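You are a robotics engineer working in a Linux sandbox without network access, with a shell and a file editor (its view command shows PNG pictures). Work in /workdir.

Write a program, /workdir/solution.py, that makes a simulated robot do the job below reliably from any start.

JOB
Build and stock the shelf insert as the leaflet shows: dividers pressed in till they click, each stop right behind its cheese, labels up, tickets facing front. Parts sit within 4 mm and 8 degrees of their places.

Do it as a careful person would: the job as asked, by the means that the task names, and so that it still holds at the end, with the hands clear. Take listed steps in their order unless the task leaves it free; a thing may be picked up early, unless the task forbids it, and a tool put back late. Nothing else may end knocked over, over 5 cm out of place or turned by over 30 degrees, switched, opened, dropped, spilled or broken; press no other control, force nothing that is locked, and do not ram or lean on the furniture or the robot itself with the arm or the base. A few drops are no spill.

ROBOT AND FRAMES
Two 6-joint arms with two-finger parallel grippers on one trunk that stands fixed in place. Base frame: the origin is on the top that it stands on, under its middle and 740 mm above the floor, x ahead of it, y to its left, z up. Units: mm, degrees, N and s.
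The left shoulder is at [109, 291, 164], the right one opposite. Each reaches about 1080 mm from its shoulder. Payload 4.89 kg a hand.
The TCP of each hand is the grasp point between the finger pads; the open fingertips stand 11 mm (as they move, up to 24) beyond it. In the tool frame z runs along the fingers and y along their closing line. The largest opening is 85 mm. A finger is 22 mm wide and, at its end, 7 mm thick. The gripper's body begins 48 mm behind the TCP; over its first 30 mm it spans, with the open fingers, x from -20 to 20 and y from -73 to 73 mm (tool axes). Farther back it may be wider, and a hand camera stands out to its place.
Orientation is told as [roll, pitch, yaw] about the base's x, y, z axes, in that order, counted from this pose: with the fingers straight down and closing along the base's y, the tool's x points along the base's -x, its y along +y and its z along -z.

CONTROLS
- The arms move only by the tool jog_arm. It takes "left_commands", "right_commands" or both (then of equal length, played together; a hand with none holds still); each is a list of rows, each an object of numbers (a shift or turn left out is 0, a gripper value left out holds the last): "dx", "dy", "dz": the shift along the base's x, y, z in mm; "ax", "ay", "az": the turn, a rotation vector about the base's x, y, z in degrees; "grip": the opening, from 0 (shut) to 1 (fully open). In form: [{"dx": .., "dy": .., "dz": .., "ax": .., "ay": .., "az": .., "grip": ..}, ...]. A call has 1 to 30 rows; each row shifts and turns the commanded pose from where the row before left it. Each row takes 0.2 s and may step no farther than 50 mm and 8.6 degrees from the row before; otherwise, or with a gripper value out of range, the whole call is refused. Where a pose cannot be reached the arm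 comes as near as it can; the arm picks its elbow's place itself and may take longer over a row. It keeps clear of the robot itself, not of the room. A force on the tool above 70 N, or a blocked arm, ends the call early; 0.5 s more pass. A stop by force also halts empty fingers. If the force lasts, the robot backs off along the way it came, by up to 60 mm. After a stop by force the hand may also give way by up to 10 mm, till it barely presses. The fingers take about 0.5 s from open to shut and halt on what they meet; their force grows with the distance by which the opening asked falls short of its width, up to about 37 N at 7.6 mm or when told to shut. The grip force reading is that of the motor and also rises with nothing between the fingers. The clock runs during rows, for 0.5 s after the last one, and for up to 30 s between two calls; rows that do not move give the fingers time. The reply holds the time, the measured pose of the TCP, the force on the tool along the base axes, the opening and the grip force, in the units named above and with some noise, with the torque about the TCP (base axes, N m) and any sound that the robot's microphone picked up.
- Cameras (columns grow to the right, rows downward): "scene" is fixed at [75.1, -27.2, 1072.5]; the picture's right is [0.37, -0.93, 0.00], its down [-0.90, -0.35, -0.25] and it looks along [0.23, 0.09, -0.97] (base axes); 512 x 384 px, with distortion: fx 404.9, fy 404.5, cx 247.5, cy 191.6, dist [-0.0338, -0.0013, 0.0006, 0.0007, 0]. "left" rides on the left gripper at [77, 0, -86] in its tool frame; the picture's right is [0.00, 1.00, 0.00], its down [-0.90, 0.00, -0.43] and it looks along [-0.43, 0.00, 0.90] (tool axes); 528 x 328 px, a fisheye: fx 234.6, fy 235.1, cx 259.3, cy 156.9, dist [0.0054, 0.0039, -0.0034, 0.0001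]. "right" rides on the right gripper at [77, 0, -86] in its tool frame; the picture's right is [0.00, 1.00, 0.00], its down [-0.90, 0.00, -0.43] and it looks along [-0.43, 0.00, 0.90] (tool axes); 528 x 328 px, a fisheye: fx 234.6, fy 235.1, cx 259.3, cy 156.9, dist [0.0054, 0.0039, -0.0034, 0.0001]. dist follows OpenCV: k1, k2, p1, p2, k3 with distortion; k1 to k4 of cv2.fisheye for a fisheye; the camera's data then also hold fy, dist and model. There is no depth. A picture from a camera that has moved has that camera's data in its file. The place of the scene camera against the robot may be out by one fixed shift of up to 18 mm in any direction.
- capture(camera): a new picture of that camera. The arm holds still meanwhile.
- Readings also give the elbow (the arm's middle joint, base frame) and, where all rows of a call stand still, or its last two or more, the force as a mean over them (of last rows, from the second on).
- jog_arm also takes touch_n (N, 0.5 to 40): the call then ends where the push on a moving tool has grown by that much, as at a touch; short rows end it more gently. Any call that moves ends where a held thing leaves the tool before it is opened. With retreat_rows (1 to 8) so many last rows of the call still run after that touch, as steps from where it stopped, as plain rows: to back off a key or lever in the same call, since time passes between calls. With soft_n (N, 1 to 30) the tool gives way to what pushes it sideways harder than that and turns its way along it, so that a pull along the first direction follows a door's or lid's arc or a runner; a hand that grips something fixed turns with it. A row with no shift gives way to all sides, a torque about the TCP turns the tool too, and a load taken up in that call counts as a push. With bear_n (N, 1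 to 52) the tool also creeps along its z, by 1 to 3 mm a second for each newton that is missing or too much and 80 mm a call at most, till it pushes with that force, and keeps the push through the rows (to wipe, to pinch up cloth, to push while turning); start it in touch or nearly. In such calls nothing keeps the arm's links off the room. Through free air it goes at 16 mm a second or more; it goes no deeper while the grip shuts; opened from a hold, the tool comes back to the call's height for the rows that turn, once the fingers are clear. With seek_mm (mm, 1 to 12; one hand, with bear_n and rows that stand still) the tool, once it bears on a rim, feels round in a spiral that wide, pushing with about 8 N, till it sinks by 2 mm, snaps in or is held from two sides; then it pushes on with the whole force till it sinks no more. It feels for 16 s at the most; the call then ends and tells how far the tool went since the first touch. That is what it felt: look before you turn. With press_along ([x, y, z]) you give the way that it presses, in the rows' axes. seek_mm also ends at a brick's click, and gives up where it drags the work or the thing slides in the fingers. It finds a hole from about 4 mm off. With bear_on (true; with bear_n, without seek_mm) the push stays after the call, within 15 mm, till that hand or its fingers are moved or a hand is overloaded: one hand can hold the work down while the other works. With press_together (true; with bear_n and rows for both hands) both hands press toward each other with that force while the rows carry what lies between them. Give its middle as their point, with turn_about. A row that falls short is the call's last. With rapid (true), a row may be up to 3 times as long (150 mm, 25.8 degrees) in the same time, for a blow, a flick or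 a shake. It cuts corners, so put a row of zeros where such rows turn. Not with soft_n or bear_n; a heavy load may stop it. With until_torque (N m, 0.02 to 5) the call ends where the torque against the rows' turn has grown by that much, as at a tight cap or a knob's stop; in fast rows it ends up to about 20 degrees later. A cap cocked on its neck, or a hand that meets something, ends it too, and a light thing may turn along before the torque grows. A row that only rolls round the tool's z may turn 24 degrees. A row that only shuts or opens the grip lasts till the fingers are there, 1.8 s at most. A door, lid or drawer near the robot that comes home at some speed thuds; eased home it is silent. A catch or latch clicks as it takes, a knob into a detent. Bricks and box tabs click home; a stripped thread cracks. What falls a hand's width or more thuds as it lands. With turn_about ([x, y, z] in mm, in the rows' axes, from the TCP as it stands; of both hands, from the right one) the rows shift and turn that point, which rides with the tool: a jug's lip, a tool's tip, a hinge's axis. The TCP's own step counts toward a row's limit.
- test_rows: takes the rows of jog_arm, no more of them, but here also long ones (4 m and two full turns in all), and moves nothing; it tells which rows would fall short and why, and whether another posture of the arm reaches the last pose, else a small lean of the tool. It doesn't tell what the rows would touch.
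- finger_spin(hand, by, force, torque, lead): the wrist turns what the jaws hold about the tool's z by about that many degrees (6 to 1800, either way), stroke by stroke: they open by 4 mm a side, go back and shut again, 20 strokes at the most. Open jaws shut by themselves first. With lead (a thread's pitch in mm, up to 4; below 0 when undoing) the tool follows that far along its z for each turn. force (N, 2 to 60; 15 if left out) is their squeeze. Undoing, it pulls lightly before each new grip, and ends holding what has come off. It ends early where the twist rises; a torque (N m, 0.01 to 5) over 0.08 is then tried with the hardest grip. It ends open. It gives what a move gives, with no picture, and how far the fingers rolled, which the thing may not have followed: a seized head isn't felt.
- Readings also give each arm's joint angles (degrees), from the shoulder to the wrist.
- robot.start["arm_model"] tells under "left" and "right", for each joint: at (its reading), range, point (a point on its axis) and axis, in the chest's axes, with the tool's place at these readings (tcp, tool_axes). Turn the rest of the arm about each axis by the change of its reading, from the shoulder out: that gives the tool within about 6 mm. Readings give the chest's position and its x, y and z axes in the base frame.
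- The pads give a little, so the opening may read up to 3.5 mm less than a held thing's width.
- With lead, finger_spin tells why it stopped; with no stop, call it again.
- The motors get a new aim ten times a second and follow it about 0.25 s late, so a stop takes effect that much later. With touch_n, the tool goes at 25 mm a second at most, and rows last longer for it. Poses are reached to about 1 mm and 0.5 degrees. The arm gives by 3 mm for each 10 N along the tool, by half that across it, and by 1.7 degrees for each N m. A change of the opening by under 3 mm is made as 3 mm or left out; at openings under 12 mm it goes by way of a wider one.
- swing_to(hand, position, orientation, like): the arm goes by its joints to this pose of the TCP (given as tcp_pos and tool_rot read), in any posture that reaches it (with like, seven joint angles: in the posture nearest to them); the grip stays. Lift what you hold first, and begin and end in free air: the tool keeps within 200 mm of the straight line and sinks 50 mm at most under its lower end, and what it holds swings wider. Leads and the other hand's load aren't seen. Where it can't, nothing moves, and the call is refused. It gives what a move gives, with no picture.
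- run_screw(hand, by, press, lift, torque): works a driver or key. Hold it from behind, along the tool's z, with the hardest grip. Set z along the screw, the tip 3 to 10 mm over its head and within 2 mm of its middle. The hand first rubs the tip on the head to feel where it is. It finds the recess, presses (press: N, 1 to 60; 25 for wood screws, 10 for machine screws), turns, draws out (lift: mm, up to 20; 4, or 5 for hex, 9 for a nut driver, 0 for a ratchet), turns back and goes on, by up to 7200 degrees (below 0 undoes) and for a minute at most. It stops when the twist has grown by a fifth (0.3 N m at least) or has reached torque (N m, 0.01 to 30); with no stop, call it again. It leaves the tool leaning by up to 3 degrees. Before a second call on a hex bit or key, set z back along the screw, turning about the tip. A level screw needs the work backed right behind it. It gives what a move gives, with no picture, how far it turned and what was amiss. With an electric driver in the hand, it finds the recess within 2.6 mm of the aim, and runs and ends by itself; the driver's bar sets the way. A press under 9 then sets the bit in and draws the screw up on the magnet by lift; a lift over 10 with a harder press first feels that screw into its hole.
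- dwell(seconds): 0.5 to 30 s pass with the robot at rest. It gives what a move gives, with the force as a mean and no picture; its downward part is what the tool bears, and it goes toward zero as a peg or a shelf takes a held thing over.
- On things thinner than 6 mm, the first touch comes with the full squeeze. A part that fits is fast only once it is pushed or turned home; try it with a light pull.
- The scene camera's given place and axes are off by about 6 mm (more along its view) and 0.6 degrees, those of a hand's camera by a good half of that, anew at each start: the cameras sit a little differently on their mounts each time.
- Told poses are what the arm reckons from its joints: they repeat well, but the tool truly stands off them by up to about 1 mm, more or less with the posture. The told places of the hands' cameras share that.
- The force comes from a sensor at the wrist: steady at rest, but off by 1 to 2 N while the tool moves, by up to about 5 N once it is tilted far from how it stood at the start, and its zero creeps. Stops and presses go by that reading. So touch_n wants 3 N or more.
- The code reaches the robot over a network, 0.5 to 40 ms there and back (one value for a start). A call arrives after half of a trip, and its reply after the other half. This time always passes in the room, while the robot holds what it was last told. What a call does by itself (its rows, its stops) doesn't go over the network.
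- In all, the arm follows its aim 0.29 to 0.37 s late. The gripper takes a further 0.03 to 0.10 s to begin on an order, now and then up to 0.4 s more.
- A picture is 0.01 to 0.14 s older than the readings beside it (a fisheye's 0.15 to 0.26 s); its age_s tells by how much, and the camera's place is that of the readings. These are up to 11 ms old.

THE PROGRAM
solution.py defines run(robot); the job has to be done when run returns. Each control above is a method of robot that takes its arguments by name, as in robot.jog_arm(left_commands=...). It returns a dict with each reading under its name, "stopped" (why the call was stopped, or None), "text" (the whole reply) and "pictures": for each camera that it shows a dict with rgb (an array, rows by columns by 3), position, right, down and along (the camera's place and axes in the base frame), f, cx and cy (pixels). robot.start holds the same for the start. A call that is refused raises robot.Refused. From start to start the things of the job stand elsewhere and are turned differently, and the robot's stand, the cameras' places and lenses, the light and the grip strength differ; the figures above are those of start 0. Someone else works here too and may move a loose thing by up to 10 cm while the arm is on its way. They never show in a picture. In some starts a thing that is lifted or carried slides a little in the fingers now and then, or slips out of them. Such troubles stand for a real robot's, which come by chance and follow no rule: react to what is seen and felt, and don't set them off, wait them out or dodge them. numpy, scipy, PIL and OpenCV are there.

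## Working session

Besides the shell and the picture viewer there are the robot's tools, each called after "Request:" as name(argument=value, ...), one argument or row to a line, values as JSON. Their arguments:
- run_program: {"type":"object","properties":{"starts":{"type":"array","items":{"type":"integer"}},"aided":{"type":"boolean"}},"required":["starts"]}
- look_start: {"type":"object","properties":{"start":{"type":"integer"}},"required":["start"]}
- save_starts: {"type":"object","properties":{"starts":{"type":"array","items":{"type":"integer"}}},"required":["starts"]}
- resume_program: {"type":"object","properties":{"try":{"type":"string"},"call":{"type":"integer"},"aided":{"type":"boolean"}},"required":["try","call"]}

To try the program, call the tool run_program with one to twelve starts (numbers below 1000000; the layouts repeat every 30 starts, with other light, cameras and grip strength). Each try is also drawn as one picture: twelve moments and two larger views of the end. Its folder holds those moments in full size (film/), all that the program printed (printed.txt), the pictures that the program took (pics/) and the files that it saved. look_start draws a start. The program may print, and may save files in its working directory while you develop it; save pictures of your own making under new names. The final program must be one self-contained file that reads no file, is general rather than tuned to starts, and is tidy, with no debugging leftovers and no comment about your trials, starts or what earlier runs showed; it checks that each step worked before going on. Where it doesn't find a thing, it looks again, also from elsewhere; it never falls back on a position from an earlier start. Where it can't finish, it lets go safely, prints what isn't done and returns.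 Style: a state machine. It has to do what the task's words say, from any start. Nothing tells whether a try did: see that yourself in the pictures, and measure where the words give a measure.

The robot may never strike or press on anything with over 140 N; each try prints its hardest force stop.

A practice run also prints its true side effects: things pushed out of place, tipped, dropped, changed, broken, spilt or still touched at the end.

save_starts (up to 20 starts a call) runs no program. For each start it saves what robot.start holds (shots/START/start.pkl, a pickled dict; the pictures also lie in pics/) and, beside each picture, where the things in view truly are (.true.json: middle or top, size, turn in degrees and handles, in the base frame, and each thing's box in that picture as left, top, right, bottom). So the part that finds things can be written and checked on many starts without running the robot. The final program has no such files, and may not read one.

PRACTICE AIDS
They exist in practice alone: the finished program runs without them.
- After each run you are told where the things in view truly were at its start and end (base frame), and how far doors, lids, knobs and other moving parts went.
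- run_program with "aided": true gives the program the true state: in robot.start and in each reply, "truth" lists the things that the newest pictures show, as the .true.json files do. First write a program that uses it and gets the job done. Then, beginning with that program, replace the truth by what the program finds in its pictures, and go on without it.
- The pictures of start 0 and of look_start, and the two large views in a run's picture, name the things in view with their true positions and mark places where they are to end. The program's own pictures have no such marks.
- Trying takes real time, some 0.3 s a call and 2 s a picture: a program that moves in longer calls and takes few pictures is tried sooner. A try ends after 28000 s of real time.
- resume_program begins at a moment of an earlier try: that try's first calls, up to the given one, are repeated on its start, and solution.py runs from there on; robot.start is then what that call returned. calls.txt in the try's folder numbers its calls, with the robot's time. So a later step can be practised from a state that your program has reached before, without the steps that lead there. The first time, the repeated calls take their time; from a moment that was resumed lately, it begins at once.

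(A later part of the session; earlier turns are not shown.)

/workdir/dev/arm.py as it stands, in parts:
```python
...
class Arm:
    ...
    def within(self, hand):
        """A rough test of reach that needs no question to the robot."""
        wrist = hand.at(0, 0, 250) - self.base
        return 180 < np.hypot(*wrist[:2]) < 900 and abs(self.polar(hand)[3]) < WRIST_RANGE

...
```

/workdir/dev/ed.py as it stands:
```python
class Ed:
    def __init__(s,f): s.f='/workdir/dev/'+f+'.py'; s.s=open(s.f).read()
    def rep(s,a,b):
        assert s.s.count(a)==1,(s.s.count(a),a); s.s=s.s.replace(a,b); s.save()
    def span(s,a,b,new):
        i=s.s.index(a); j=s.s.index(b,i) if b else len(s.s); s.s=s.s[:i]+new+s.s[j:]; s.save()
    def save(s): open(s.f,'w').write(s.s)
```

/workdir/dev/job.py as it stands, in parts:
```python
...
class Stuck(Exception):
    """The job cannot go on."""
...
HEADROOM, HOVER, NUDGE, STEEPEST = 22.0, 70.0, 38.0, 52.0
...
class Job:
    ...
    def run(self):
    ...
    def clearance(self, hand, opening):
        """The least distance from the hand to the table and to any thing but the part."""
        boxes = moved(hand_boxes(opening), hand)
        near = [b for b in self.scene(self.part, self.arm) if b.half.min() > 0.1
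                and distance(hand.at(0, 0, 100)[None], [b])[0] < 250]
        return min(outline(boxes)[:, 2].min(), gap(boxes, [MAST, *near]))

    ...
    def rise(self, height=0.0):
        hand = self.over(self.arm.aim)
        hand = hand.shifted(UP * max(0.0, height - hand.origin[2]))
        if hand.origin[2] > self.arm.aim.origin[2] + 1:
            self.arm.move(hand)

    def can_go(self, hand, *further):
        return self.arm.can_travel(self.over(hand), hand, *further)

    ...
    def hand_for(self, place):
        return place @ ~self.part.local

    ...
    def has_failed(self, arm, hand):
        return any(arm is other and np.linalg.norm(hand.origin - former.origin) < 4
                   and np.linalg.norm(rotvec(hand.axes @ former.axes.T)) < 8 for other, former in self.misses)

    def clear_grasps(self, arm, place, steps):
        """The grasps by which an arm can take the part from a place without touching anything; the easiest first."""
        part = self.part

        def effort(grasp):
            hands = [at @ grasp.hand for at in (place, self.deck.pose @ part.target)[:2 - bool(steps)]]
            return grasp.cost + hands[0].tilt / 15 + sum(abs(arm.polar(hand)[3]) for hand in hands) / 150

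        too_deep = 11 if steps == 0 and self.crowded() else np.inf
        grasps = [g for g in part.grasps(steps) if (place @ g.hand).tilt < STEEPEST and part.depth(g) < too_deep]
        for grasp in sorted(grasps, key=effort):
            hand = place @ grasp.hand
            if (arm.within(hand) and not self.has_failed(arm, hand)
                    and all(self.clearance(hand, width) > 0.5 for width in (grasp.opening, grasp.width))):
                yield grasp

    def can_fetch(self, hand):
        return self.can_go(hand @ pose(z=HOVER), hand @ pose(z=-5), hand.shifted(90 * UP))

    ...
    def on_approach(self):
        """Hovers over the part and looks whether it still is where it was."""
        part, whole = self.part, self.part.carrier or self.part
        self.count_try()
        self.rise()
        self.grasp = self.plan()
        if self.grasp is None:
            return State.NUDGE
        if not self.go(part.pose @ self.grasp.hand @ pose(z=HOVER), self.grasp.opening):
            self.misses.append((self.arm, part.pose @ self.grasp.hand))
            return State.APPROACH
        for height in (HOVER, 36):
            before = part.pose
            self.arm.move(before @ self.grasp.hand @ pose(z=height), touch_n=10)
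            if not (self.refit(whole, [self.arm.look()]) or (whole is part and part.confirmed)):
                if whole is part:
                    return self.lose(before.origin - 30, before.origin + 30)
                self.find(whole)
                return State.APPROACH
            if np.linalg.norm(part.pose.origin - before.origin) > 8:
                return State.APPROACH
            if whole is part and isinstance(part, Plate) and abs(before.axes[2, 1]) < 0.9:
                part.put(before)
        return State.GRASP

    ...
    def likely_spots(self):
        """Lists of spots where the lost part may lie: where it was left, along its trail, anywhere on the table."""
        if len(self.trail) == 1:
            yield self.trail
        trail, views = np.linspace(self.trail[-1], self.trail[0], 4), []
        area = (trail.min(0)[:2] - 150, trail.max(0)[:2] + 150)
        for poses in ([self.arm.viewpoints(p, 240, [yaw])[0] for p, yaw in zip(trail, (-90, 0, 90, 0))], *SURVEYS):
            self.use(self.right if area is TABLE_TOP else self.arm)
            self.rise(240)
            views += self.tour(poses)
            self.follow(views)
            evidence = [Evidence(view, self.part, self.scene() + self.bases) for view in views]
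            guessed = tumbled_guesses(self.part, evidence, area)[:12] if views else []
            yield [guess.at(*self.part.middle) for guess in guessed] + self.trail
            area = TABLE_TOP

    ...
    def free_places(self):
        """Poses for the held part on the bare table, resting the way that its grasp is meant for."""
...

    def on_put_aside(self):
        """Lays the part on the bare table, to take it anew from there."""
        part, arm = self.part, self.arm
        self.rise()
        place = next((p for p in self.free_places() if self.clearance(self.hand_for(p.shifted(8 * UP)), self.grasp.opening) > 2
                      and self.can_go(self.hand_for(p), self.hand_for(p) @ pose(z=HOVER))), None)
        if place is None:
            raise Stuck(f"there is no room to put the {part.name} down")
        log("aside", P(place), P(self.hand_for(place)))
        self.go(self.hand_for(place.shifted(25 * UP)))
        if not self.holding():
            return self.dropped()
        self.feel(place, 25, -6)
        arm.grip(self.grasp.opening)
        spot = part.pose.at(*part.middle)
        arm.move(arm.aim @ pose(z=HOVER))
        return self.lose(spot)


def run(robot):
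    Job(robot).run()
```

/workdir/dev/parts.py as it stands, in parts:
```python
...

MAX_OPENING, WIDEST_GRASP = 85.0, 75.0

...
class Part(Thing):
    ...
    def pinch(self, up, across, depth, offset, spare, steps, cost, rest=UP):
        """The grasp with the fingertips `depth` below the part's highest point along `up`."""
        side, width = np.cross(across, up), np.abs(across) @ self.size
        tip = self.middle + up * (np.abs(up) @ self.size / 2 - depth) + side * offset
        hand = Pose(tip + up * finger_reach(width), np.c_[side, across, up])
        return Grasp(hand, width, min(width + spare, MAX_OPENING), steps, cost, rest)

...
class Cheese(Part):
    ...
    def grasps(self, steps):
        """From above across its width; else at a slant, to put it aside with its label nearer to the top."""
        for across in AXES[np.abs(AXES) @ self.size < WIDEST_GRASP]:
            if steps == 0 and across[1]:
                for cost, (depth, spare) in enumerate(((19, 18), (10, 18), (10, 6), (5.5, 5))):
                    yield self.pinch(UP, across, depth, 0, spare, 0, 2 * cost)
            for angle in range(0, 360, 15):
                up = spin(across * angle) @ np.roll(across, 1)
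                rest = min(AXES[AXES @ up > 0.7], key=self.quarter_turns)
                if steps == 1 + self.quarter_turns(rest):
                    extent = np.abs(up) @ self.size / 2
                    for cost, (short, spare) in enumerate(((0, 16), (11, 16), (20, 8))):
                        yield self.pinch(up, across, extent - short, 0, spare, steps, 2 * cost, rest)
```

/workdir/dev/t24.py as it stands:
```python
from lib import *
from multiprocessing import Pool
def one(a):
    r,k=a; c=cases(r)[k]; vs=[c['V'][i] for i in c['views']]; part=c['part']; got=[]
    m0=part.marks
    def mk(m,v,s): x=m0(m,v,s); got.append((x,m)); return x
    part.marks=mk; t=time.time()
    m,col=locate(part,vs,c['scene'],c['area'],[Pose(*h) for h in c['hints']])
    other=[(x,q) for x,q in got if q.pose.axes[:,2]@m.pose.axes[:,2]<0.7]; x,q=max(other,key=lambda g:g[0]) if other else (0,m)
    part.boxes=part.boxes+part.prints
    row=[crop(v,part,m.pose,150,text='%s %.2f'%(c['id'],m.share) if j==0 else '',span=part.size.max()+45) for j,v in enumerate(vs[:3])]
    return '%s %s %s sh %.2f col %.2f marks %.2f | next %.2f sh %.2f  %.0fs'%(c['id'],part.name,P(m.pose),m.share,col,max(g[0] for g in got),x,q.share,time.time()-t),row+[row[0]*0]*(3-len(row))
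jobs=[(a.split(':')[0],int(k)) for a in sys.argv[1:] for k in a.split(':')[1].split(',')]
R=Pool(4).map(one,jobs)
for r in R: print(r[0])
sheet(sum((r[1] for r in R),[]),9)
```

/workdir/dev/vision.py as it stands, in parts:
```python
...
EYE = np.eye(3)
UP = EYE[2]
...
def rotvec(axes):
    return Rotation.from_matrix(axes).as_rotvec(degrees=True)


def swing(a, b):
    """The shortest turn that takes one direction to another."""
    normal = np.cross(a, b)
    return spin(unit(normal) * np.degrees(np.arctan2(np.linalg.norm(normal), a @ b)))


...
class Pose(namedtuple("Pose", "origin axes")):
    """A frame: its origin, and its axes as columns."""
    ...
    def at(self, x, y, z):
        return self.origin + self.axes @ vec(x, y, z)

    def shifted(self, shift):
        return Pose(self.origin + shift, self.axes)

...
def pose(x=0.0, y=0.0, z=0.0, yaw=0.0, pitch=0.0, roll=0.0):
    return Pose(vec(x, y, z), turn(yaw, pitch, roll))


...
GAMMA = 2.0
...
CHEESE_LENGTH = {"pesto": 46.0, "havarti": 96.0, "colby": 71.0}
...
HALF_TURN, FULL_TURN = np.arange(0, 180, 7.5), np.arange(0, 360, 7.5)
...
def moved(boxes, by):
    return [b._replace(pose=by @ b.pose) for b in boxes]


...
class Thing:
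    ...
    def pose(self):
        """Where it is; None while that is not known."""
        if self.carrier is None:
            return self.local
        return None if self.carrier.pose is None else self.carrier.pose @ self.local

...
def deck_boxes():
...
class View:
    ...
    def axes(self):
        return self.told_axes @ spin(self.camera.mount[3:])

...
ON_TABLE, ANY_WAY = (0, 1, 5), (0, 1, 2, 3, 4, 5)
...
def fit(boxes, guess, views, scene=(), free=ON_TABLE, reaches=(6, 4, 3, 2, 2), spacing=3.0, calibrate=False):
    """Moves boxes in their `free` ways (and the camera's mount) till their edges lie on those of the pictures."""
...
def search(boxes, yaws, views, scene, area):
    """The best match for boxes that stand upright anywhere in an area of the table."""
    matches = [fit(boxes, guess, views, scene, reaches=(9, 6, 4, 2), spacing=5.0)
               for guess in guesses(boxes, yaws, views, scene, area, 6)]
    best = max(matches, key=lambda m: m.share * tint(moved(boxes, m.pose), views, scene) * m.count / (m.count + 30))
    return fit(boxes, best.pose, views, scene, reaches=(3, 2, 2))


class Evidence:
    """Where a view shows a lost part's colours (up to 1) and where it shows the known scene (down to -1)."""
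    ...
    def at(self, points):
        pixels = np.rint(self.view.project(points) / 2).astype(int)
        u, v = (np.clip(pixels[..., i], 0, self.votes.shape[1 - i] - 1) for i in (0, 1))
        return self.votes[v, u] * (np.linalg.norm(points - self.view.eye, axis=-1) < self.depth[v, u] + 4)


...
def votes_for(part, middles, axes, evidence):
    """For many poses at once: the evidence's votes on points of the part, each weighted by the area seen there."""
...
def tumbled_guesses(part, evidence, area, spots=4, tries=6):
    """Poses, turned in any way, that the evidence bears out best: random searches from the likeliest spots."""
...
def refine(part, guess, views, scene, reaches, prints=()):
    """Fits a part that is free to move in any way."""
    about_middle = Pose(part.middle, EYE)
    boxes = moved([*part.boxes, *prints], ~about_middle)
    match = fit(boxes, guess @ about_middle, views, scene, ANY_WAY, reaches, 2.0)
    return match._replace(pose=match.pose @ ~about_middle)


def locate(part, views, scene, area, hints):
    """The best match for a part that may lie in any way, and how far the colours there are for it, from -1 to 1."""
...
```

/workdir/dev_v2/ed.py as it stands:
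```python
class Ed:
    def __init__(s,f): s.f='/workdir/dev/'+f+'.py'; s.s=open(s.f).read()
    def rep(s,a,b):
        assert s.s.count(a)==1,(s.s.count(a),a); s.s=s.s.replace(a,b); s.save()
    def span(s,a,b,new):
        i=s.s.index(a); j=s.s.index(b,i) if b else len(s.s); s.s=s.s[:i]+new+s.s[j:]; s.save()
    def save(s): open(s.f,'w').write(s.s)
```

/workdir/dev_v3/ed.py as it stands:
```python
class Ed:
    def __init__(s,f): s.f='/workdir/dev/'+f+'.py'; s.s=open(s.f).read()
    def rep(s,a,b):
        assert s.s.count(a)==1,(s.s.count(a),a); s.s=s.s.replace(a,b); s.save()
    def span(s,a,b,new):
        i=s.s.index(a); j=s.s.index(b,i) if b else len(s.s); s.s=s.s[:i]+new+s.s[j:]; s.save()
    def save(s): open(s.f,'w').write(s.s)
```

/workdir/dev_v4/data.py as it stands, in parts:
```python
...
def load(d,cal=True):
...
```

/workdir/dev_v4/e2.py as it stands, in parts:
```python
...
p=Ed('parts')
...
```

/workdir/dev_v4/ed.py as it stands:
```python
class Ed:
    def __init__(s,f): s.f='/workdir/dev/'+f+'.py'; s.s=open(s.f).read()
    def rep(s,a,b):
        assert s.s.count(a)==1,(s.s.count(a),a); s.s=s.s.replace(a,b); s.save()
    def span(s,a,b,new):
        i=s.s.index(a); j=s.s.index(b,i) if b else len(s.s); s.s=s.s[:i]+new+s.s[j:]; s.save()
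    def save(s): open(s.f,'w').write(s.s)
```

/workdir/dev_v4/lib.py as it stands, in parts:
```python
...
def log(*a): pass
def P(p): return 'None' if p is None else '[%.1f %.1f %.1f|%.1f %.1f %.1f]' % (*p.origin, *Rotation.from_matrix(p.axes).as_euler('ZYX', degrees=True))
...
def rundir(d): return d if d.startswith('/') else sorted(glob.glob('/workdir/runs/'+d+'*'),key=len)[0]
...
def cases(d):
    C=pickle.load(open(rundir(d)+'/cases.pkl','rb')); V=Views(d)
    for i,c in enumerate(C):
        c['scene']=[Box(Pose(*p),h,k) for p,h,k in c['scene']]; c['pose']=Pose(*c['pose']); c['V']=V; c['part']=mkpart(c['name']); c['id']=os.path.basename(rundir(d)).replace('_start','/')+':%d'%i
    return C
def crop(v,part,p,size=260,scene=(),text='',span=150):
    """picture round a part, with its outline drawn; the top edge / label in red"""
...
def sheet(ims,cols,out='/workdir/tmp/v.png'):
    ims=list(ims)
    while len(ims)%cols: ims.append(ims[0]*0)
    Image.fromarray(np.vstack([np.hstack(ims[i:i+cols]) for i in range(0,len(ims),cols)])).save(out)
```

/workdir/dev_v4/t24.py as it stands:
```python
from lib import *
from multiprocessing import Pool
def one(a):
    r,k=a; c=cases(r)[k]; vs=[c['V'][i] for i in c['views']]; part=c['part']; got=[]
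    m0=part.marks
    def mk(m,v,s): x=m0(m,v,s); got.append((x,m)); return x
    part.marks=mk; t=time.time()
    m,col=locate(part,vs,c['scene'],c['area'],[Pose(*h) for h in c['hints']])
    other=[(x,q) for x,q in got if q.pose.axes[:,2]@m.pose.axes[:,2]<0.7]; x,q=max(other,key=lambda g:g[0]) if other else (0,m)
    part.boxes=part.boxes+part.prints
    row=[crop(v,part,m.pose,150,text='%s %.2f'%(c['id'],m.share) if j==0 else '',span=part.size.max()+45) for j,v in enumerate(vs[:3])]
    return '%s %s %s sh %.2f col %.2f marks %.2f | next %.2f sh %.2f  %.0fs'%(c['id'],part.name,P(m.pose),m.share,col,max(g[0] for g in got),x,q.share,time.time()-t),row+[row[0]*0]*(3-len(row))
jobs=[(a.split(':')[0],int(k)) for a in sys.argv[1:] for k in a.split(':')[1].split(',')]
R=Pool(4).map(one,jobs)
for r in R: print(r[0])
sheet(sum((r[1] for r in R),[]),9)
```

```bash
cd /workdir/dev && python3 - <<'E'
from ed import Ed
e=Ed('parts')
e.rep('''                    extent = np.abs(up) @ self.size / 2
                    for cost, (short, spare) in enumerate(((0, 16), (11, 16), (20, 8))):
                        yield self.pinch(up, across, extent - short, 0, spare, steps, 2 * cost, rest)
''','''                    to_middle = np.abs(up) @ self.size / 2
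                    for cost, (short, spare) in enumerate(((0, 16), (11, 16), (20, 8))):
                        depth = min(to_middle - short, DEEPEST_GRASP - short / 2)
                        yield self.pinch(up, across, depth, 0, spare, steps, 2 * cost, rest)
''')
e.rep('MAX_OPENING, WIDEST_GRASP = 85.0, 75.0','MAX_OPENING, WIDEST_GRASP, DEEPEST_GRASP = 85.0, 75.0, 39.0')
e=Ed('job')
e.rep('''            if (arm.within(hand) and not self.has_failed(arm, hand)
                    and all(self.clearance(hand, width) > 0.5 for width in (grasp.opening, grasp.width))):
''','''            if (arm.within(hand) and not self.has_failed(arm, hand)
                    and self.clearance(hand @ pose(z=2), grasp.opening) > 1):
''')
e.span('''    def on_put_aside(self):''','''        if place is None:
            raise Stuck(f"there is no room''','''    def can_put_down(self, place):
        hand = self.hand_for(place)
        return self.clearance(hand.shifted(8 * UP), self.grasp.opening) > 2 and self.can_go(hand, hand @ pose(z=HOVER))

    def leads_on(self, place):
        """Whether the part can be taken from a place by a grasp with fewer steps to follow than the present one."""
        grasps = itertools.chain(*(self.clear_grasps(self.arm, place, steps) for steps in range(self.grasp.steps)))
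        return any(self.can_fetch(place @ grasp.hand) for grasp in itertools.islice(grasps, 2))

    def on_put_aside(self):
        """Lays the part on the bare table, to take it anew from there."""
        part, arm = self.part, self.arm
        self.rise()
        places = itertools.chain(filter(self.leads_on, self.free_places()), self.free_places())
        place = next(filter(self.can_put_down, places), None)
''')
e.rep('''        if len(self.trail) == 1:
            yield self.trail
''','''        yield self.trail[-1:]
''')
e.rep('''Lists of spots where the lost part may lie: where it was left, along its trail, anywhere on the table.''','''Lists of spots where the lost part may lie: at the end of its trail, along that, anywhere on the table.''')
E
sed -n '/def on_locate/,/def nudges/p' job.py
```

```text
    def on_locate(self):
        """Looks closely at one likely spot after the other, and asks for less as the search goes on."""
        part, tried, finds = self.part, [], []
        self.count_try()
        self.rise(130)
        self.arm.grip(MAX_OPENING)
        for enough, spots in zip((SURE_SHARE, 0.5, GOOD_SHARE, GOOD_SHARE), self.likely_spots()):
            for spot in spots:
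                if all(np.linalg.norm((spot - other)[:2]) > 45 for other in tried):
                    log("guess", part.name, spot)
                    tried.append(spot)
                    finds += self.examine(spot)
                    if any(find.share > SURE_SHARE for find in finds):
                        break
            if any(find.share > enough for find in finds):
                best = max(finds, key=lambda find: find.share)
                part.put(best.local, best.carrier)
                part.unread = best.unread
                part.sightings.append(part.pose.at(*part.middle))
                return State.CHOOSE
        raise Stuck(f"the {part.name} was not found")

    def close_views(self, spot):
        """Pictures of a spot from several sides; from farther off, or by the other arm, where it is hard to reach."""
        views, height = [], max(np.clip(spot[2], 0, 100) + 80, self.over(pose()).origin[2])
        for arm, back in itertools.product(self.arms_for(spot), (65 if isinstance(self.part, Cheese) else 30, 130)):
            poses = list(filter(arm.within, arm.viewpoints(spot, height + back / 3 - 10, (-135, -45, 45, 135), back)))
            if len(views) < 3 and poses:
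                self.use(arm)
                views += self.tour(poses)
        return views

    def examine(self, spot):
        """Looks closely at a spot; lists how the part lies, if the pictures show it there."""
        part, views = self.part, self.close_views(spot)
        if len(views) < 2:
            return []
        self.follow(views)
        seats = [(local, thing) for local, thing in filter(None, ((part.target, self.deck), part.home))
                 if np.linalg.norm(((thing.pose @ local).origin - spot)[:2]) < 60]
        for local, thing in seats:
            if self.verify(part, thing.pose @ local, views):
                return [Find(local, thing, 1.0, False)]
        hints = [thing.pose @ local @ pose(z=z) for local, thing in seats for z in (6, 12)]
        match, colour = locate(part, views, self.scene() + self.bases, (spot[:2] - 60, spot[:2] + 60), hints)
        log("located", part.name, P(match.pose), round(match.share, 2), match.count, "colour", round(colour, 2), "marks", round(part.marks(match, views, self.scene()), 3))
        if match.count < 0.4 * len(views) * (part.size[0] + part.size[2]):
            return []
        borne_out = bool(colour > max(GOOD_COLOUR, 3 * (SURE_SHARE - match.share)))
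        unread = isinstance(part, Ticket) and part.marks(match, views, self.scene()) <= 0
        return [Find(match.pose, None, match.share, unread)] * borne_out

    def nudges(self):
```

```bash
cd /workdir/dev && sed -i 's/return self.lose(before.origin - 30, before.origin + 30)/return self.lose(before.origin)/' job.py && cat >> lib.py <<'E'
def recal(V,d):
    """calibrates both cameras anew with the present code"""
    L=open(rundir(d)+'/log.txt').read(); start=0
    for m in re.finditer(r'(?m)^calibrate \[(\S+) (\S+) \S+\|(\S+)',L):
        idx=[int(i) for i in re.findall(r'look (\d+)',L[start:m.start()])]; start=m.end(); hand=V.S[idx[-1]]['hand']
        vs=[V[i] for i in idx[-7:] if V.S[i]['hand']==hand]
        vs[0].camera.mount=vs[0].camera.mount.copy()
        if fit(deck_boxes(),pose(float(m.group(1)),float(m.group(2)),0,float(m.group(3))),vs,[],ON_TABLE,(3,2,2),3.0,True).share>0.7:
            for s in V.S:
                if s['hand']==hand: s['mount']=vs[0].camera.mount
E
cat > t39.py <<'E'
from lib import *
from multiprocessing import Pool
def one(d):
    C=cases(d); out=[]
    if not C: return out
    recal(C[0]['V'],d); seen=[]
    for c in C:
        if c['kind']!='close': continue
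        part=c['part']; mid=c['pose'].at(*part.middle)
        if sum(np.linalg.norm(mid-m)<8 for m in seen)>=2: continue
        seen.append(mid)
        vs=[c['V'][i] for i in c['views']]; t=time.time()
        m,col=locate(part,vs,c['scene'],c['area'],[Pose(*h) for h in c['hints']])
        e=~c['pose']@m.pose
        out.append(dict(id=c['id'],name=part.name,pose=tuple(m.pose),share=m.share,col=col,count=m.count,n=len(vs),old=(c['share'],c['borne']),shift=np.linalg.norm(m.pose.at(*part.middle)-mid),turn=np.linalg.norm(rotvec(e.axes)),tilt=e.tilt,t=time.time()-t))
    return out
if __name__=='__main__':
    D=[d for d in sorted(glob.glob('/workdir/runs/01[5-9]*')) if os.path.exists(d+'/cases.pkl')]
    with Pool(2) as p: R=[r for rr in p.imap_unordered(one,D) for r in rr]
    pickle.dump(R,open('/workdir/tmp/R39.pkl','wb'))
E
time timeout 570 python3 t39.py
```

```text
multiprocessing.pool.RemoteTraceback: 
"""
Traceback (most recent call last):
  File "/workdir/dev/t39.py", line 13, in one
    m,col=locate(part,vs,c['scene'],c['area'],[Pose(*h) for h in c['hints']])
                                                                 ~^^^^^^^^^
KeyError: 'hints'
"""

The above exception was the direct cause of the following exception:

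Traceback (most recent call last):
  File "/workdir/dev/t39.py", line 19, in <module>
    with Pool(2) as p: R=[r for rr in p.imap_unordered(one,D) for r in rr]
                                      ~~~~~~~~~~~~~~~~^^^^^^^
KeyError: 'hints'

real	0m1.053s
user	0m1.442s
sys	0m0.114s
```

```bash
cd /workdir/dev && sed -i "s/for h in c\['hints'\]/for h in c.get('hints',[])/" t39.py && time timeout 575 python3 t39.py; cat > t40.py <<'E'
from lib import *
R=pickle.load(open('/workdir/tmp/R39.pkl','rb'))
for r in sorted(R,key=lambda r:(r['name'] in CHEESE_LENGTH,-r['col'])):
    if r['name'] in CHEESE_LENGTH and r['tilt']<5 and r['share']>0.7 and r['col']>0.7: continue
    print('%s %s s%.2f c%.2f n%d|%.2f %.2f|%.0f %.0f'%(r['id'][1:],r['name'].replace(' ticket','T')[:8],r['share'],r['col'],r['count'],*r['old'],r['shift'],r['turn']),end='; ')
print(len(R))
E
python3 t40.py
```

```text
16/2:4 divider s0.93 c0.96 n962|0.93 0.96|1 0; 16/2:3 divider s0.88 c0.96 n920|0.91 0.96|1 0; 16/2:10 pestoT s0.99 c0.96 n498|0.95 0.96|0 0; 16/14:22 havartiT s0.98 c0.96 n547|0.99 0.96|0 0; 19/35:1 divider s0.93 c0.96 n896|0.93 0.96|0 0; 16/3:11 colbyT s0.88 c0.96 n520|0.84 0.96|1 0; 16/2:1 divider s0.89 c0.96 n936|0.83 0.96|1 2; 16/3:8 pestoT s0.95 c0.96 n488|0.98 0.96|0 0; 16/3:7 pestoT s0.93 c0.96 n524|0.87 0.96|1 4; 16/26:30 colbyT s0.85 c0.96 n570|0.81 0.96|0 180; 16/14:24 colbyT s0.85 c0.96 n572|0.88 0.96|1 0; 16/3:13 colbyT s0.90 c0.96 n503|0.98 0.96|0 0; 16/14:1 divider s0.85 c0.96 n961|0.82 0.96|1 1; 16/26:1 divider s0.83 c0.96 n961|0.74 0.96|2 4; 16/3:12 colbyT s0.94 c0.96 n503|0.96 0.96|0 0; 16/3:1 divider s0.82 c0.96 n963|0.84 0.96|1 1; 16/14:14 stop s0.89 c0.96 n566|0.77 0.95|4 173; 16/14:19 stop s0.93 c0.96 n535|0.75 0.96|3 174; 16/14:12 stop s0.87 c0.96 n537|0.75 0.96|4 7; 16/14:11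 stop s0.93 c0.96 n539|0.76 0.95|4 174; 16/26:15 stop s0.93 c0.96 n623|0.85 0.96|2 3; 16/14:20 stop s0.87 c0.96 n537|0.79 0.96|3 174; 16/14:16 stop s0.87 c0.96 n538|0.76 0.95|4 173; 16/14:13 stop s0.92 c0.95 n539|0.75 0.95|4 173; 16/14:17 stop s0.87 c0.95 n538|0.76 0.95|4 173; 16/14:18 stop s0.89 c0.95 n539|0.73 0.95|4 7; 16/14:8 stop s0.94 c0.95 n696|0.75 0.93|1 0; 16/14:6 stop s0.89 c0.95 n757|0.82 0.95|1 0; 16/26:18 stop s0.81 c0.95 n527|0.93 0.95|1 180; 16/2:13 havartiT s0.91 c0.95 n380|0.83 0.95|1 1; 16/2:6 stop s0.86 c0.95 n509|0.81 0.95|2 1; 16/26:16 stop s0.91 c0.95 n725|0.71 0.85|1 180; 16/2:14 havartiT s0.89 c0.95 n286|0.84 0.95|1 0; 16/26:19 stop s0.93 c0.95 n692|0.73 0.94|1 180; 16/2:12 havartiT s0.88 c0.94 n401|0.78 0.95|1 3; 16/14:10 stop s0.87 c0.94 n705|0.72 0.93|1 0; 16/26:24 pestoT s0.74 c0.90 n246|0.71 0.90|1 1; 16/2:8 stop s0.89 c0.90 n652|0.64 0.89|1 180; 16/26:21 stop s0.83 c0.88 n536|0.53 0.81|1 178; 15/12:1 divider s0.33 c0.87 n580|0.28 0.13|20 9; 16/26:22 stop s0.89 c0.87 n309|0.62 0.82|1 3; 15/12:5 colbyT s0.94 c0.81 n373|0.82 0.31|1 3; 16/26:28 havartiT s0.53 c0.79 n270|0.63 0.81|7 180; 15/12:2 divider s0.29 c0.76 n758|0.30 0.13|3 4; 16/26:26 havartiT s0.51 c0.76 n158|0.46 0.74|3 5; 15/0:3 stop s0.78 c0.76 n439|0.85 0.29|2 4; 17/25:1 divider s0.33 c0.75 n563|0.55 0.80|10 13; 16/26:32 stop s0.52 c0.75 n423|0.69 0.77|2 1; 15/0:5 stop s0.75 c0.73 n377|0.79 0.27|2 2; 16/26:2 divider s0.92 c0.72 n706|0.86 0.65|3 5; 16/26:3 divider s0.94 c0.71 n719|0.90 0.66|2 5; 15/12:3 divider s0.84 c0.69 n584|0.84 0.17|2 3; 15/26:4 divider s0.16 c0.57 n832|0.16 0.03|7 170; 15/14:5 divider s0.09 c0.55 n836|0.11 0.00|10 35; 15/26:8 divider s0.54 c0.51 n365|0.49 0.09|9 176; 15/14:8 divider s0.94 c0.48 n236|0.93 0.14|2 3; 15/26:6 divider s0.20 c0.44 n97|0.27 0.04|7 41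; 15/14:7 divider s0.10 c0.43 n1129|0.07 0.01|21 144; 19/33:1 divider s0.59 c0.29 n744|0.59 0.19|13 180; 16/14:3 divider s0.32 c0.17 n449|0.29 0.14|6 180; 15/26:2 divider s0.00 c0.15 n0|0.21 0.00|13 24; 15/26:1 divider s0.67 c0.11 n592|0.00 0.00|62 98; 15/14:1 divider s0.00 c0.00 n0|0.00 0.00|47 122; 15/14:2 divider s0.00 c0.00 n0|0.23 0.00|17 177; 16/26:27 havartiT s0.00 c0.00 n0|0.00 0.00|0 0; 19/34:1 havartiT s0.00 c0.00 n0|0.00 0.00|0 0; 19/34:2 havartiT s0.00 c0.00 n0|0.00 0.00|35 6; 16/14:4 divider s0.31 c-0.03 n348|0.86 0.02|21 166; 19/33:2 divider s0.25 c-0.28 n853|0.88 0.14|115 106; 15/26:5 divider s0.19 c-0.76 n113|0.32 0.05|44 172; 16/3:5 divider s0.26 c-0.76 n637|0.64 -0.25|88 118; 16/3:4 divider s0.96 c-0.81 n149|0.78 -0.82|11 180; 15/14:4 divider s0.08 c-0.85 n850|0.11 0.02|13 168; 19/34:3 havartiT s0.29 c-0.86 n498|0.00 0.00|51 77; 19/37:8 colby s0.66 c0.96 n1183|0.75 0.96|0 1; 16/14:40 colby s0.67 c0.96 n741|0.68 0.96|2 1; 16/14:41 colby s0.68 c0.96 n741|0.66 0.96|2 1; 19/35:3 pesto s0.70 c0.96 n1236|0.68 0.96|1 0; 19/32:8 colby s0.69 c0.96 n1061|0.62 0.95|2 2; 16/14:31 pesto s0.65 c0.95 n950|0.50 0.43|1 180; 18/11:0 colby s0.66 c0.95 n1409|0.71 0.95|1 0; 16/14:29 pesto s0.67 c0.95 n950|0.62 0.95|1 180; 19/32:2 pesto s0.69 c0.94 n1208|0.67 0.94|1 0; 16/26:31 pesto s0.66 c0.94 n1232|0.64 0.94|1 0; 19/37:3 pesto s0.65 c0.94 n1248|0.66 0.93|0 0; 19/26:3 pesto s0.61 c0.93 n1122|0.56 0.93|0 0; 19/26:5 pesto s0.66 c0.93 n1099|0.67 0.93|1 0; 16/14:26 pesto s0.53 c0.93 n1306|0.43 0.45|3 179; 19/26:11 havarti s0.64 c0.92 n1399|0.70 0.92|0 0; 18/46:1 pesto s0.69 c0.92 n1092|0.68 0.91|1 0; 19/26:10 havarti s0.64 c0.91 n1402|0.71 0.91|1 0; 16/3:17 colby s0.65 c0.90 n1388|0.68 0.88|1 180; 19/37:10 havarti s0.60 c0.89 n1023|0.70 0.88|1 1; 19/26:27 havarti s0.65 c0.86 n881|0.66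 0.86|1 0; 19/26:14 havarti s0.51 c0.85 n918|0.87 0.84|0 1; 19/35:15 havarti s0.77 c0.70 n912|0.82 0.69|1 0; 19/35:16 havarti s0.76 c0.68 n912|0.82 0.67|1 0; 19/26:22 havarti s0.41 c0.64 n799|0.43 0.64|2 1; 16/14:28 pesto s0.29 c0.35 n967|0.77 0.94|6 144; 16/14:27 pesto s0.54 c0.24 n11|0.24 0.39|58 55; 18/26:1 pesto s0.04 c0.00 n767|0.05 -0.86|7 175; 18/26:2 pesto s0.05 c0.00 n669|0.04 -0.76|6 173; 18/26:3 pesto s0.04 c0.00 n409|0.07 0.00|13 158; 19/26:4 pesto s0.16 c-0.27 n173|0.44 -0.05|143 75; 19/32:0 pesto s0.11 c-0.37 n43|0.29 0.20|196 120; 154
real	9m13.343s
user	17m31.945s
sys	0m0.756s
```

```bash
cd /workdir/dev
cat > t41.py <<'E'
from lib import *
R={r['id']:r for r in pickle.load(open('/workdir/tmp/R39.pkl','rb'))}; ims=[]
for a in sys.argv[1:]:
    r=R['0'+a]; run,k=a.split(':'); d='0'+run.replace('/','_start'); c=cases(d)[int(k)]; part=c['part']
    vs=[c['V'][i] for i in c['views']]
    for p,t in ((Pose(*r['pose']),'new'),(c['pose'],'old')):
        row=[crop(v,part,p,190,text=a+t if j==0 else '',span=part.size.max()+45) for j,v in enumerate(vs[:4])]; ims+=row+[row[0]*0]*(4-len(row))
sheet(ims,8)
E
python3 t41.py 17/25:1 16/26:28 16/26:32 19/26:14 16/14:28 15/12:1
```

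```text
(no output)
```

View /workdir/tmp/v.png

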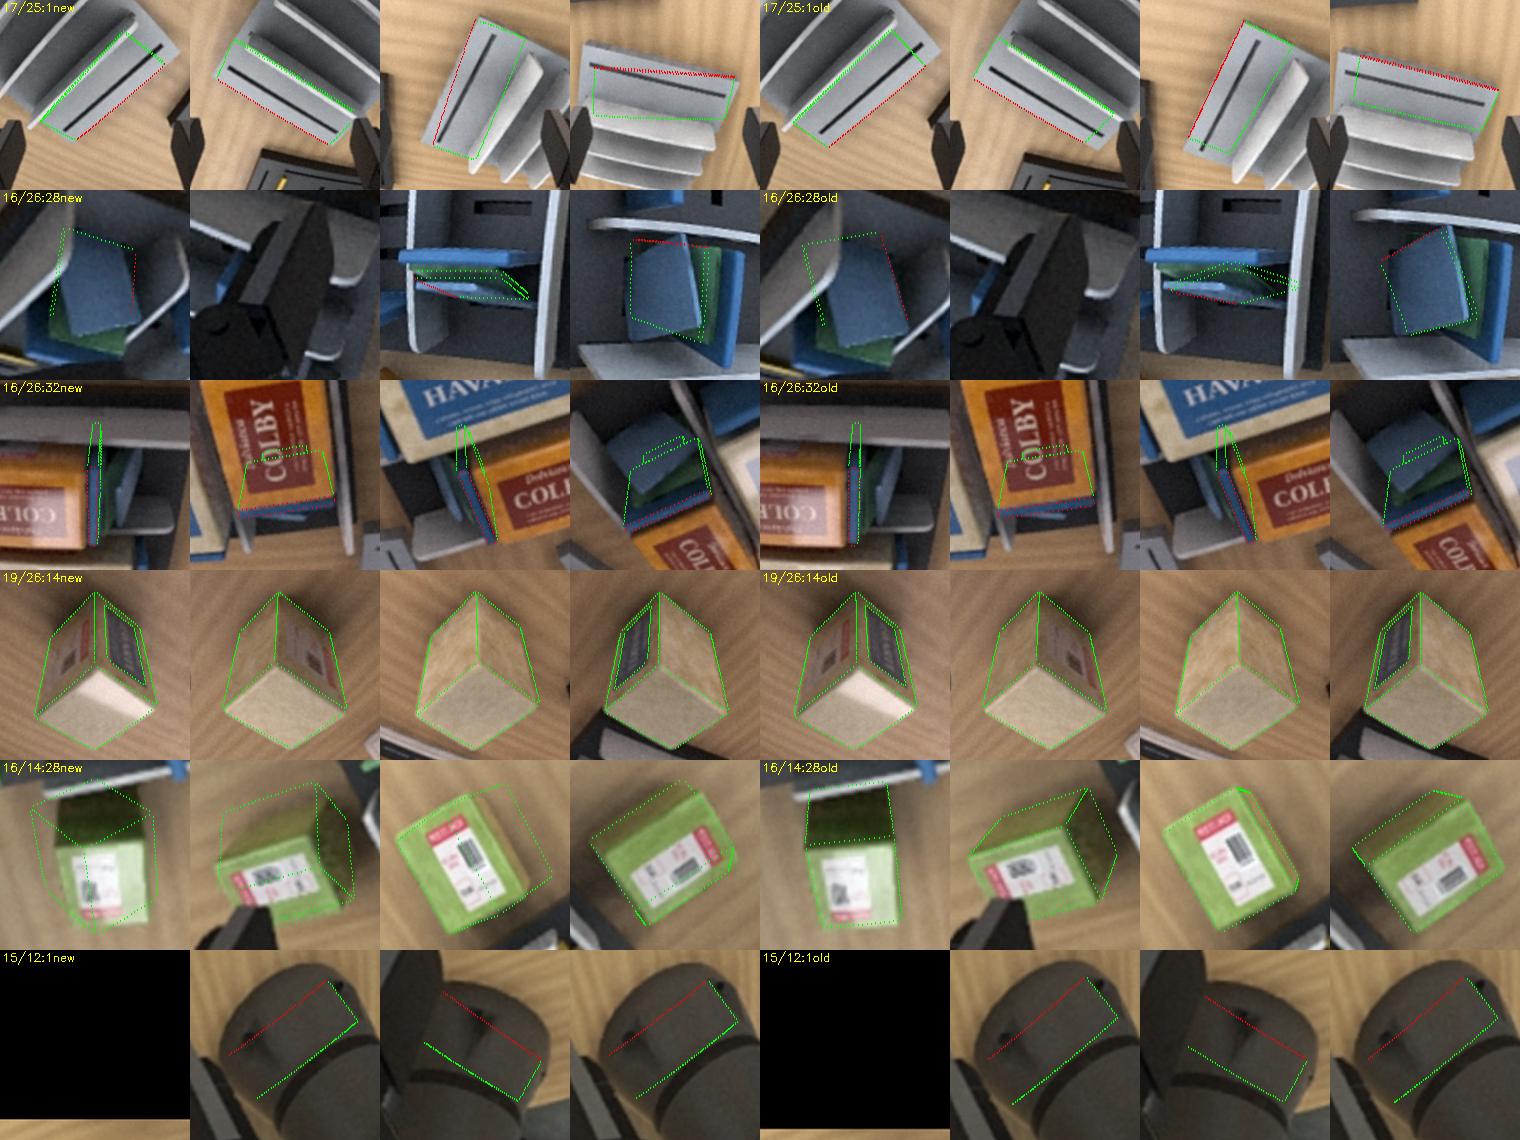

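```bash
cd /workdir/dev && cat > t42.py <<'E'
from lib import *
import lib
for a in sys.argv[1:]:
    run,k=a.split(':'); d='0'+run.replace('/','_start'); c=cases(d)[int(k)]; part=c['part']; recal(c['V'],d)
    vs=[c['V'][i] for i in c['views']]
    for g in (0,1,2):
        lib.GAMMA=g
        m=refine(part,c['pose'],vs,c['scene'],(3,2,2)); m2=refine(part,c['pose'],vs,c['scene'],(8,6,4,3,2,2),part.prints)
        print(a,g,P(~c['pose']@m.pose),round(m.share,2),m.count,P(~c['pose']@m2.pose),round(m2.share,2),m2.count)
    ev=[Evidence(v,part,c['scene']) for v in vs]
    for s in tumbled_guesses(part,ev,c['area'])[:10]:
        m=refine(part,s,vs,c['scene'],(8,5,3,2))
        print('   ',P(s),round(votes_for(part,s.at(*part.middle)[None],s.axes[None],ev).sum(),2),P(m.pose),round(m.share,2),round(votes_for(part,m.pose.at(*part.middle)[None],m.pose.axes[None],ev).sum(),2))
    print('true',P(c['pose']),round(votes_for(part,c['pose'].at(*part.middle)[None],c['pose'].axes[None],ev).sum(),2))
E
python3 t42.py 19/26:14 16/14:28 19/26:22
```

```text
19/26:14 0 [0.2 -0.4 0.9|1.2 0.1 -0.6] 0.89 648 [0.4 0.2 0.3|1.0 -0.4 0.6] 0.84 916
19/26:14 1 [0.1 -0.2 0.8|1.1 -0.1 -0.5] 0.88 648 [0.2 0.1 0.4|1.1 -0.4 0.3] 0.84 916
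19/26:14 2 [0.0 -0.2 0.8|1.1 -0.2 -0.5] 0.84 647 [0.1 0.1 0.6|1.1 -0.4 0.1] 0.79 915
    [423.3 -388.0 46.6|-156.1 -88.9 55.6] 0.44 [421.8 -387.1 41.7|-85.3 -86.9 -13.6] 0.31 0.23
    [433.7 -331.1 47.5|-19.3 -87.7 107.4] 0.43 [439.9 -329.2 48.5|-98.8 -81.3 -179.9] 0.28 0.17
    [420.2 -394.9 55.0|171.5 7.2 88.0] 0.41 [420.1 -400.8 49.7|173.4 4.6 86.7] 0.28 0.35
    [429.7 -335.8 57.0|169.3 6.4 -92.4] 0.4 [425.9 -340.6 55.8|172.0 2.1 -94.2] 0.26 0.36
    [431.2 -335.8 54.5|-4.4 6.5 89.1] 0.4 [431.0 -341.0 48.9|-3.5 3.1 83.4] 0.15 0.35
    [419.9 -396.1 59.0|172.0 5.3 95.0] 0.4 [423.0 -399.8 56.6|177.6 7.1 98.4] 0.2 0.35
    [432.3 -363.5 23.7|174.3 10.1 1.1] 0.39 [430.6 -376.8 22.5|177.6 11.1 6.3] 0.2 0.34
    [423.8 -388.9 67.5|170.2 1.4 90.0] 0.39 [420.9 -387.9 66.1|171.3 -0.1 92.8] 0.23 0.34
    [424.0 -366.7 21.7|-15.0 6.9 -1.8] 0.39 [422.4 -378.0 19.1|-13.9 5.9 -6.0] 0.22 0.31
    [413.7 -337.0 57.7|20.0 -2.5 92.4] 0.39 [412.2 -339.2 58.6|20.1 -4.1 95.5] 0.18 0.37
true [398.4 -354.5 47.4|171.1 -90.0 0.0] 0.42
16/14:28 0 [-0.1 3.0 -0.1|1.3 0.0 0.6] 0.77 770 [-0.1 3.0 -0.1|1.4 0.1 0.4] 0.78 769
16/14:28 1 [-0.1 3.1 0.1|1.0 -0.2 0.9] 0.79 717 [-0.1 3.1 0.1|1.2 -0.0 0.9] 0.78 772
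16/14:28 2 [-0.1 3.2 -0.0|0.7 -0.2 1.6] 0.75 710 [-0.0 3.3 -0.1|1.3 0.0 1.7] 0.76 765
    [307.6 -304.2 3.8|170.0 -0.7 15.7] 0.48 [309.4 -311.0 -0.2|174.3 2.1 18.4] 0.36 0.23
    [307.5 -318.2 13.8|174.6 0.5 48.5] 0.46 [309.6 -317.7 11.0|174.6 4.1 48.7] 0.28 0.26
    [305.1 -328.6 32.3|172.7 -35.8 94.4] 0.44 [300.9 -326.9 26.7|173.1 -40.6 90.0] 0.38 0.34
    [288.8 -234.2 23.1|-177.1 0.0 90.0] -0.23 [301.3 -233.6 25.9|-177.4 21.7 87.5] 0.29 -0.44
    [286.1 -224.0 23.4|178.8 0.1 90.3] -0.23 [294.9 -227.2 23.2|178.9 17.8 97.6] 0.26 -0.83
    [288.1 -204.1 0.1|-179.1 -5.0 -1.7] -0.23 [298.8 -205.7 -6.5|178.1 6.0 -0.1] 0.26 -0.56
    [286.1 -204.4 -1.3|-25.4 -1.1 -1.1] -0.23 [293.7 -207.1 -5.4|-20.5 -7.0 -1.0] 0.16 -0.55
    [286.7 -212.4 23.2|170.3 -0.3 89.5] -0.25 [295.1 -212.5 23.3|165.4 18.3 83.5] 0.16 -0.55
    [288.0 -198.8 0.7|153.4 -2.4 -5.3] -0.25 [288.0 -201.2 -5.4|158.8 -1.9 -2.5] 0.15 -0.49
    [353.2 -204.3 -1.4|-5.6 -1.5 0.1] -0.26 [348.5 -208.7 -4.7|-3.0 1.4 -3.6] 0.17 -0.49
true [312.2 -268.4 25.3|-5.8 -0.0 90.0] 0.53
19/26:22 0 [-0.4 -0.1 1.5|-0.5 -0.2 -0.0] 0.6 533 [-0.3 -0.0 1.6|-0.2 -0.2 -0.2] 0.42 799
19/26:22 1 [-0.2 0.1 1.8|-0.2 -0.4 -0.3] 0.58 531 [-0.2 0.2 1.9|0.1 -0.5 -0.1] 0.42 798
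19/26:22 2 [-0.0 0.3 1.6|-0.1 0.0 -0.6] 0.57 529 [0.0 0.4 2.1|-0.1 -0.6 -0.0] 0.41 798
    [432.8 -331.5 47.8|-58.9 -88.0 150.4] 0.42 [437.0 -329.0 49.0|-98.9 -81.5 -175.3] 0.26 0.2
    [429.1 -337.5 56.7|-5.4 -7.1 91.0] 0.4 [424.8 -342.8 53.1|-2.7 -6.2 93.0] 0.23 0.35
    [428.2 -394.6 57.7|93.0 -75.6 175.0] 0.4 [425.0 -394.0 53.7|63.3 -76.0 -149.8] 0.26 0.19
    [422.6 -395.5 54.1|174.0 6.4 87.2] 0.4 [422.4 -401.2 50.1|177.4 6.3 87.2] 0.24 0.35
    [425.8 -396.0 54.1|177.3 7.2 88.7] 0.4 [422.6 -401.4 49.8|177.3 6.3 87.1] 0.24 0.34
    [427.7 -335.8 57.3|0.8 -9.7 93.8] 0.39 [423.9 -341.4 55.0|-1.0 -8.2 93.7] 0.22 0.34
    [427.1 -396.8 54.2|179.4 8.7 90.6] 0.39 [422.6 -401.4 49.9|177.4 6.4 87.2] 0.24 0.34
    [439.6 -335.5 62.6|-6.3 -2.1 93.1] 0.39 [442.2 -332.4 70.6|-5.0 -1.3 99.3] 0.25 0.33
    [424.8 -334.2 58.7|1.1 -3.7 95.1] 0.39 [424.0 -339.1 57.3|-0.5 -3.9 96.6] 0.16 0.35
    [434.1 -392.8 57.1|173.6 -22.1 90.4] 0.38 [433.6 -392.8 54.7|174.5 -21.3 87.5] 0.17 0.37
true [446.9 -362.2 96.9|-5.4 -1.5 -178.1] 0.33
```

```bash
cd /workdir/dev && python3 - <<'E'
from ed import Ed
e=Ed('vision')
e.rep('''def rested(part, place, scene):''','''def flat_guesses(part, views, scene, area):
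    """The best pose on the bare table for each face that the part can rest on."""
    lies = [Pose(height / 2 * UP, swing(up, UP)) @ Pose(-part.middle, EYE)
            for up, height in zip(EYE, part.size) if height < 3 * part.size.min()]
    return [search(moved(part.boxes, lie), HALF_TURN, views, scene, area).pose @ lie for lie in lies]


def rested(part, place, scene):''')
e.rep('starts = hints + tumbled_guesses(part, evidence, area)[:8]','starts = hints + flat_guesses(part, views, scene, area) + tumbled_guesses(part, evidence, area)[:8]')
e=Ed('job')
e.rep('''        part, tried, finds = self.part, [], []
''','''        part, finds = self.part, []
''')
e.rep('''self.likely_spots()):
            for spot in spots:''','''self.likely_spots()):
            tried = []
            for spot in spots:''')
E
python3 t24.py 019_start26:14,22,10,27,3 016_start14:28,26,27,31 019_start37:10 019_start35:15 019_start32:8
```

```text
019/26:14 havarti [399.0 -354.7 47.1|171.2 -90.0 0.0] sh 0.77 col 0.85 marks 0.44 | next 0.10 sh 0.22  32s
019/26:22 havarti [399.5 -357.4 47.1|175.8 -90.0 0.0] sh 0.76 col 0.85 marks 0.43 | next 0.09 sh 0.18  31s
019/26:10 havarti [483.6 -211.4 25.6|-97.6 0.0 -90.0] sh 0.65 col 0.91 marks 0.49 | next 0.29 sh 0.57  31s
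019/26:27 havarti [467.1 283.9 47.1|-145.4 -90.0 0.0] sh 0.65 col 0.86 marks 0.45 | next 0.13 sh 0.44  31s
019/26:3 pesto [346.1 -335.5 21.6|108.0 90.0 0.0] sh 0.59 col 0.93 marks 0.36 | next 0.18 sh 0.50  29s
016/14:28 pesto [312.2 -269.0 25.1|173.7 -0.0 -90.0] sh 0.72 col 0.94 marks 0.87 | next 0.28 sh 0.57  24s
016/14:26 pesto [312.5 -268.9 25.1|172.9 0.0 -90.0] sh 0.54 col 0.93 marks 0.93 | next 0.23 sh 0.52  25s
016/14:27 pesto [139.8 -369.4 123.6|-43.0 -54.2 -70.6] sh 0.25 col -0.08 marks 0.17 | next 0.16 sh 0.32  10s
016/14:31 pesto [174.1 29.1 25.1|172.4 -0.0 -90.0] sh 0.66 col 0.95 marks 0.88 | next 0.30 sh 0.63  18s
019/37:10 havarti [517.3 -151.7 26.0|-171.8 -0.0 -90.0] sh 0.62 col 0.89 marks 0.50 | next 0.27 sh 0.55  18s
019/35:15 havarti [459.0 -339.3 47.1|-14.9 -90.0 0.0] sh 0.77 col 0.70 marks 0.44 | next 0.08 sh 0.17  21s
019/32:8 colby [314.5 -80.2 66.0|-119.2 31.5 84.1] sh 0.67 col 0.96 marks 0.41 | next 0.27 sh 0.62  20s
```

```bash
cd /workdir/dev && python3 t41.py 16/14:3 16/14:4 15/14:8 15/26:1 15/26:8 16/3:4
```

```text
(no output)
```

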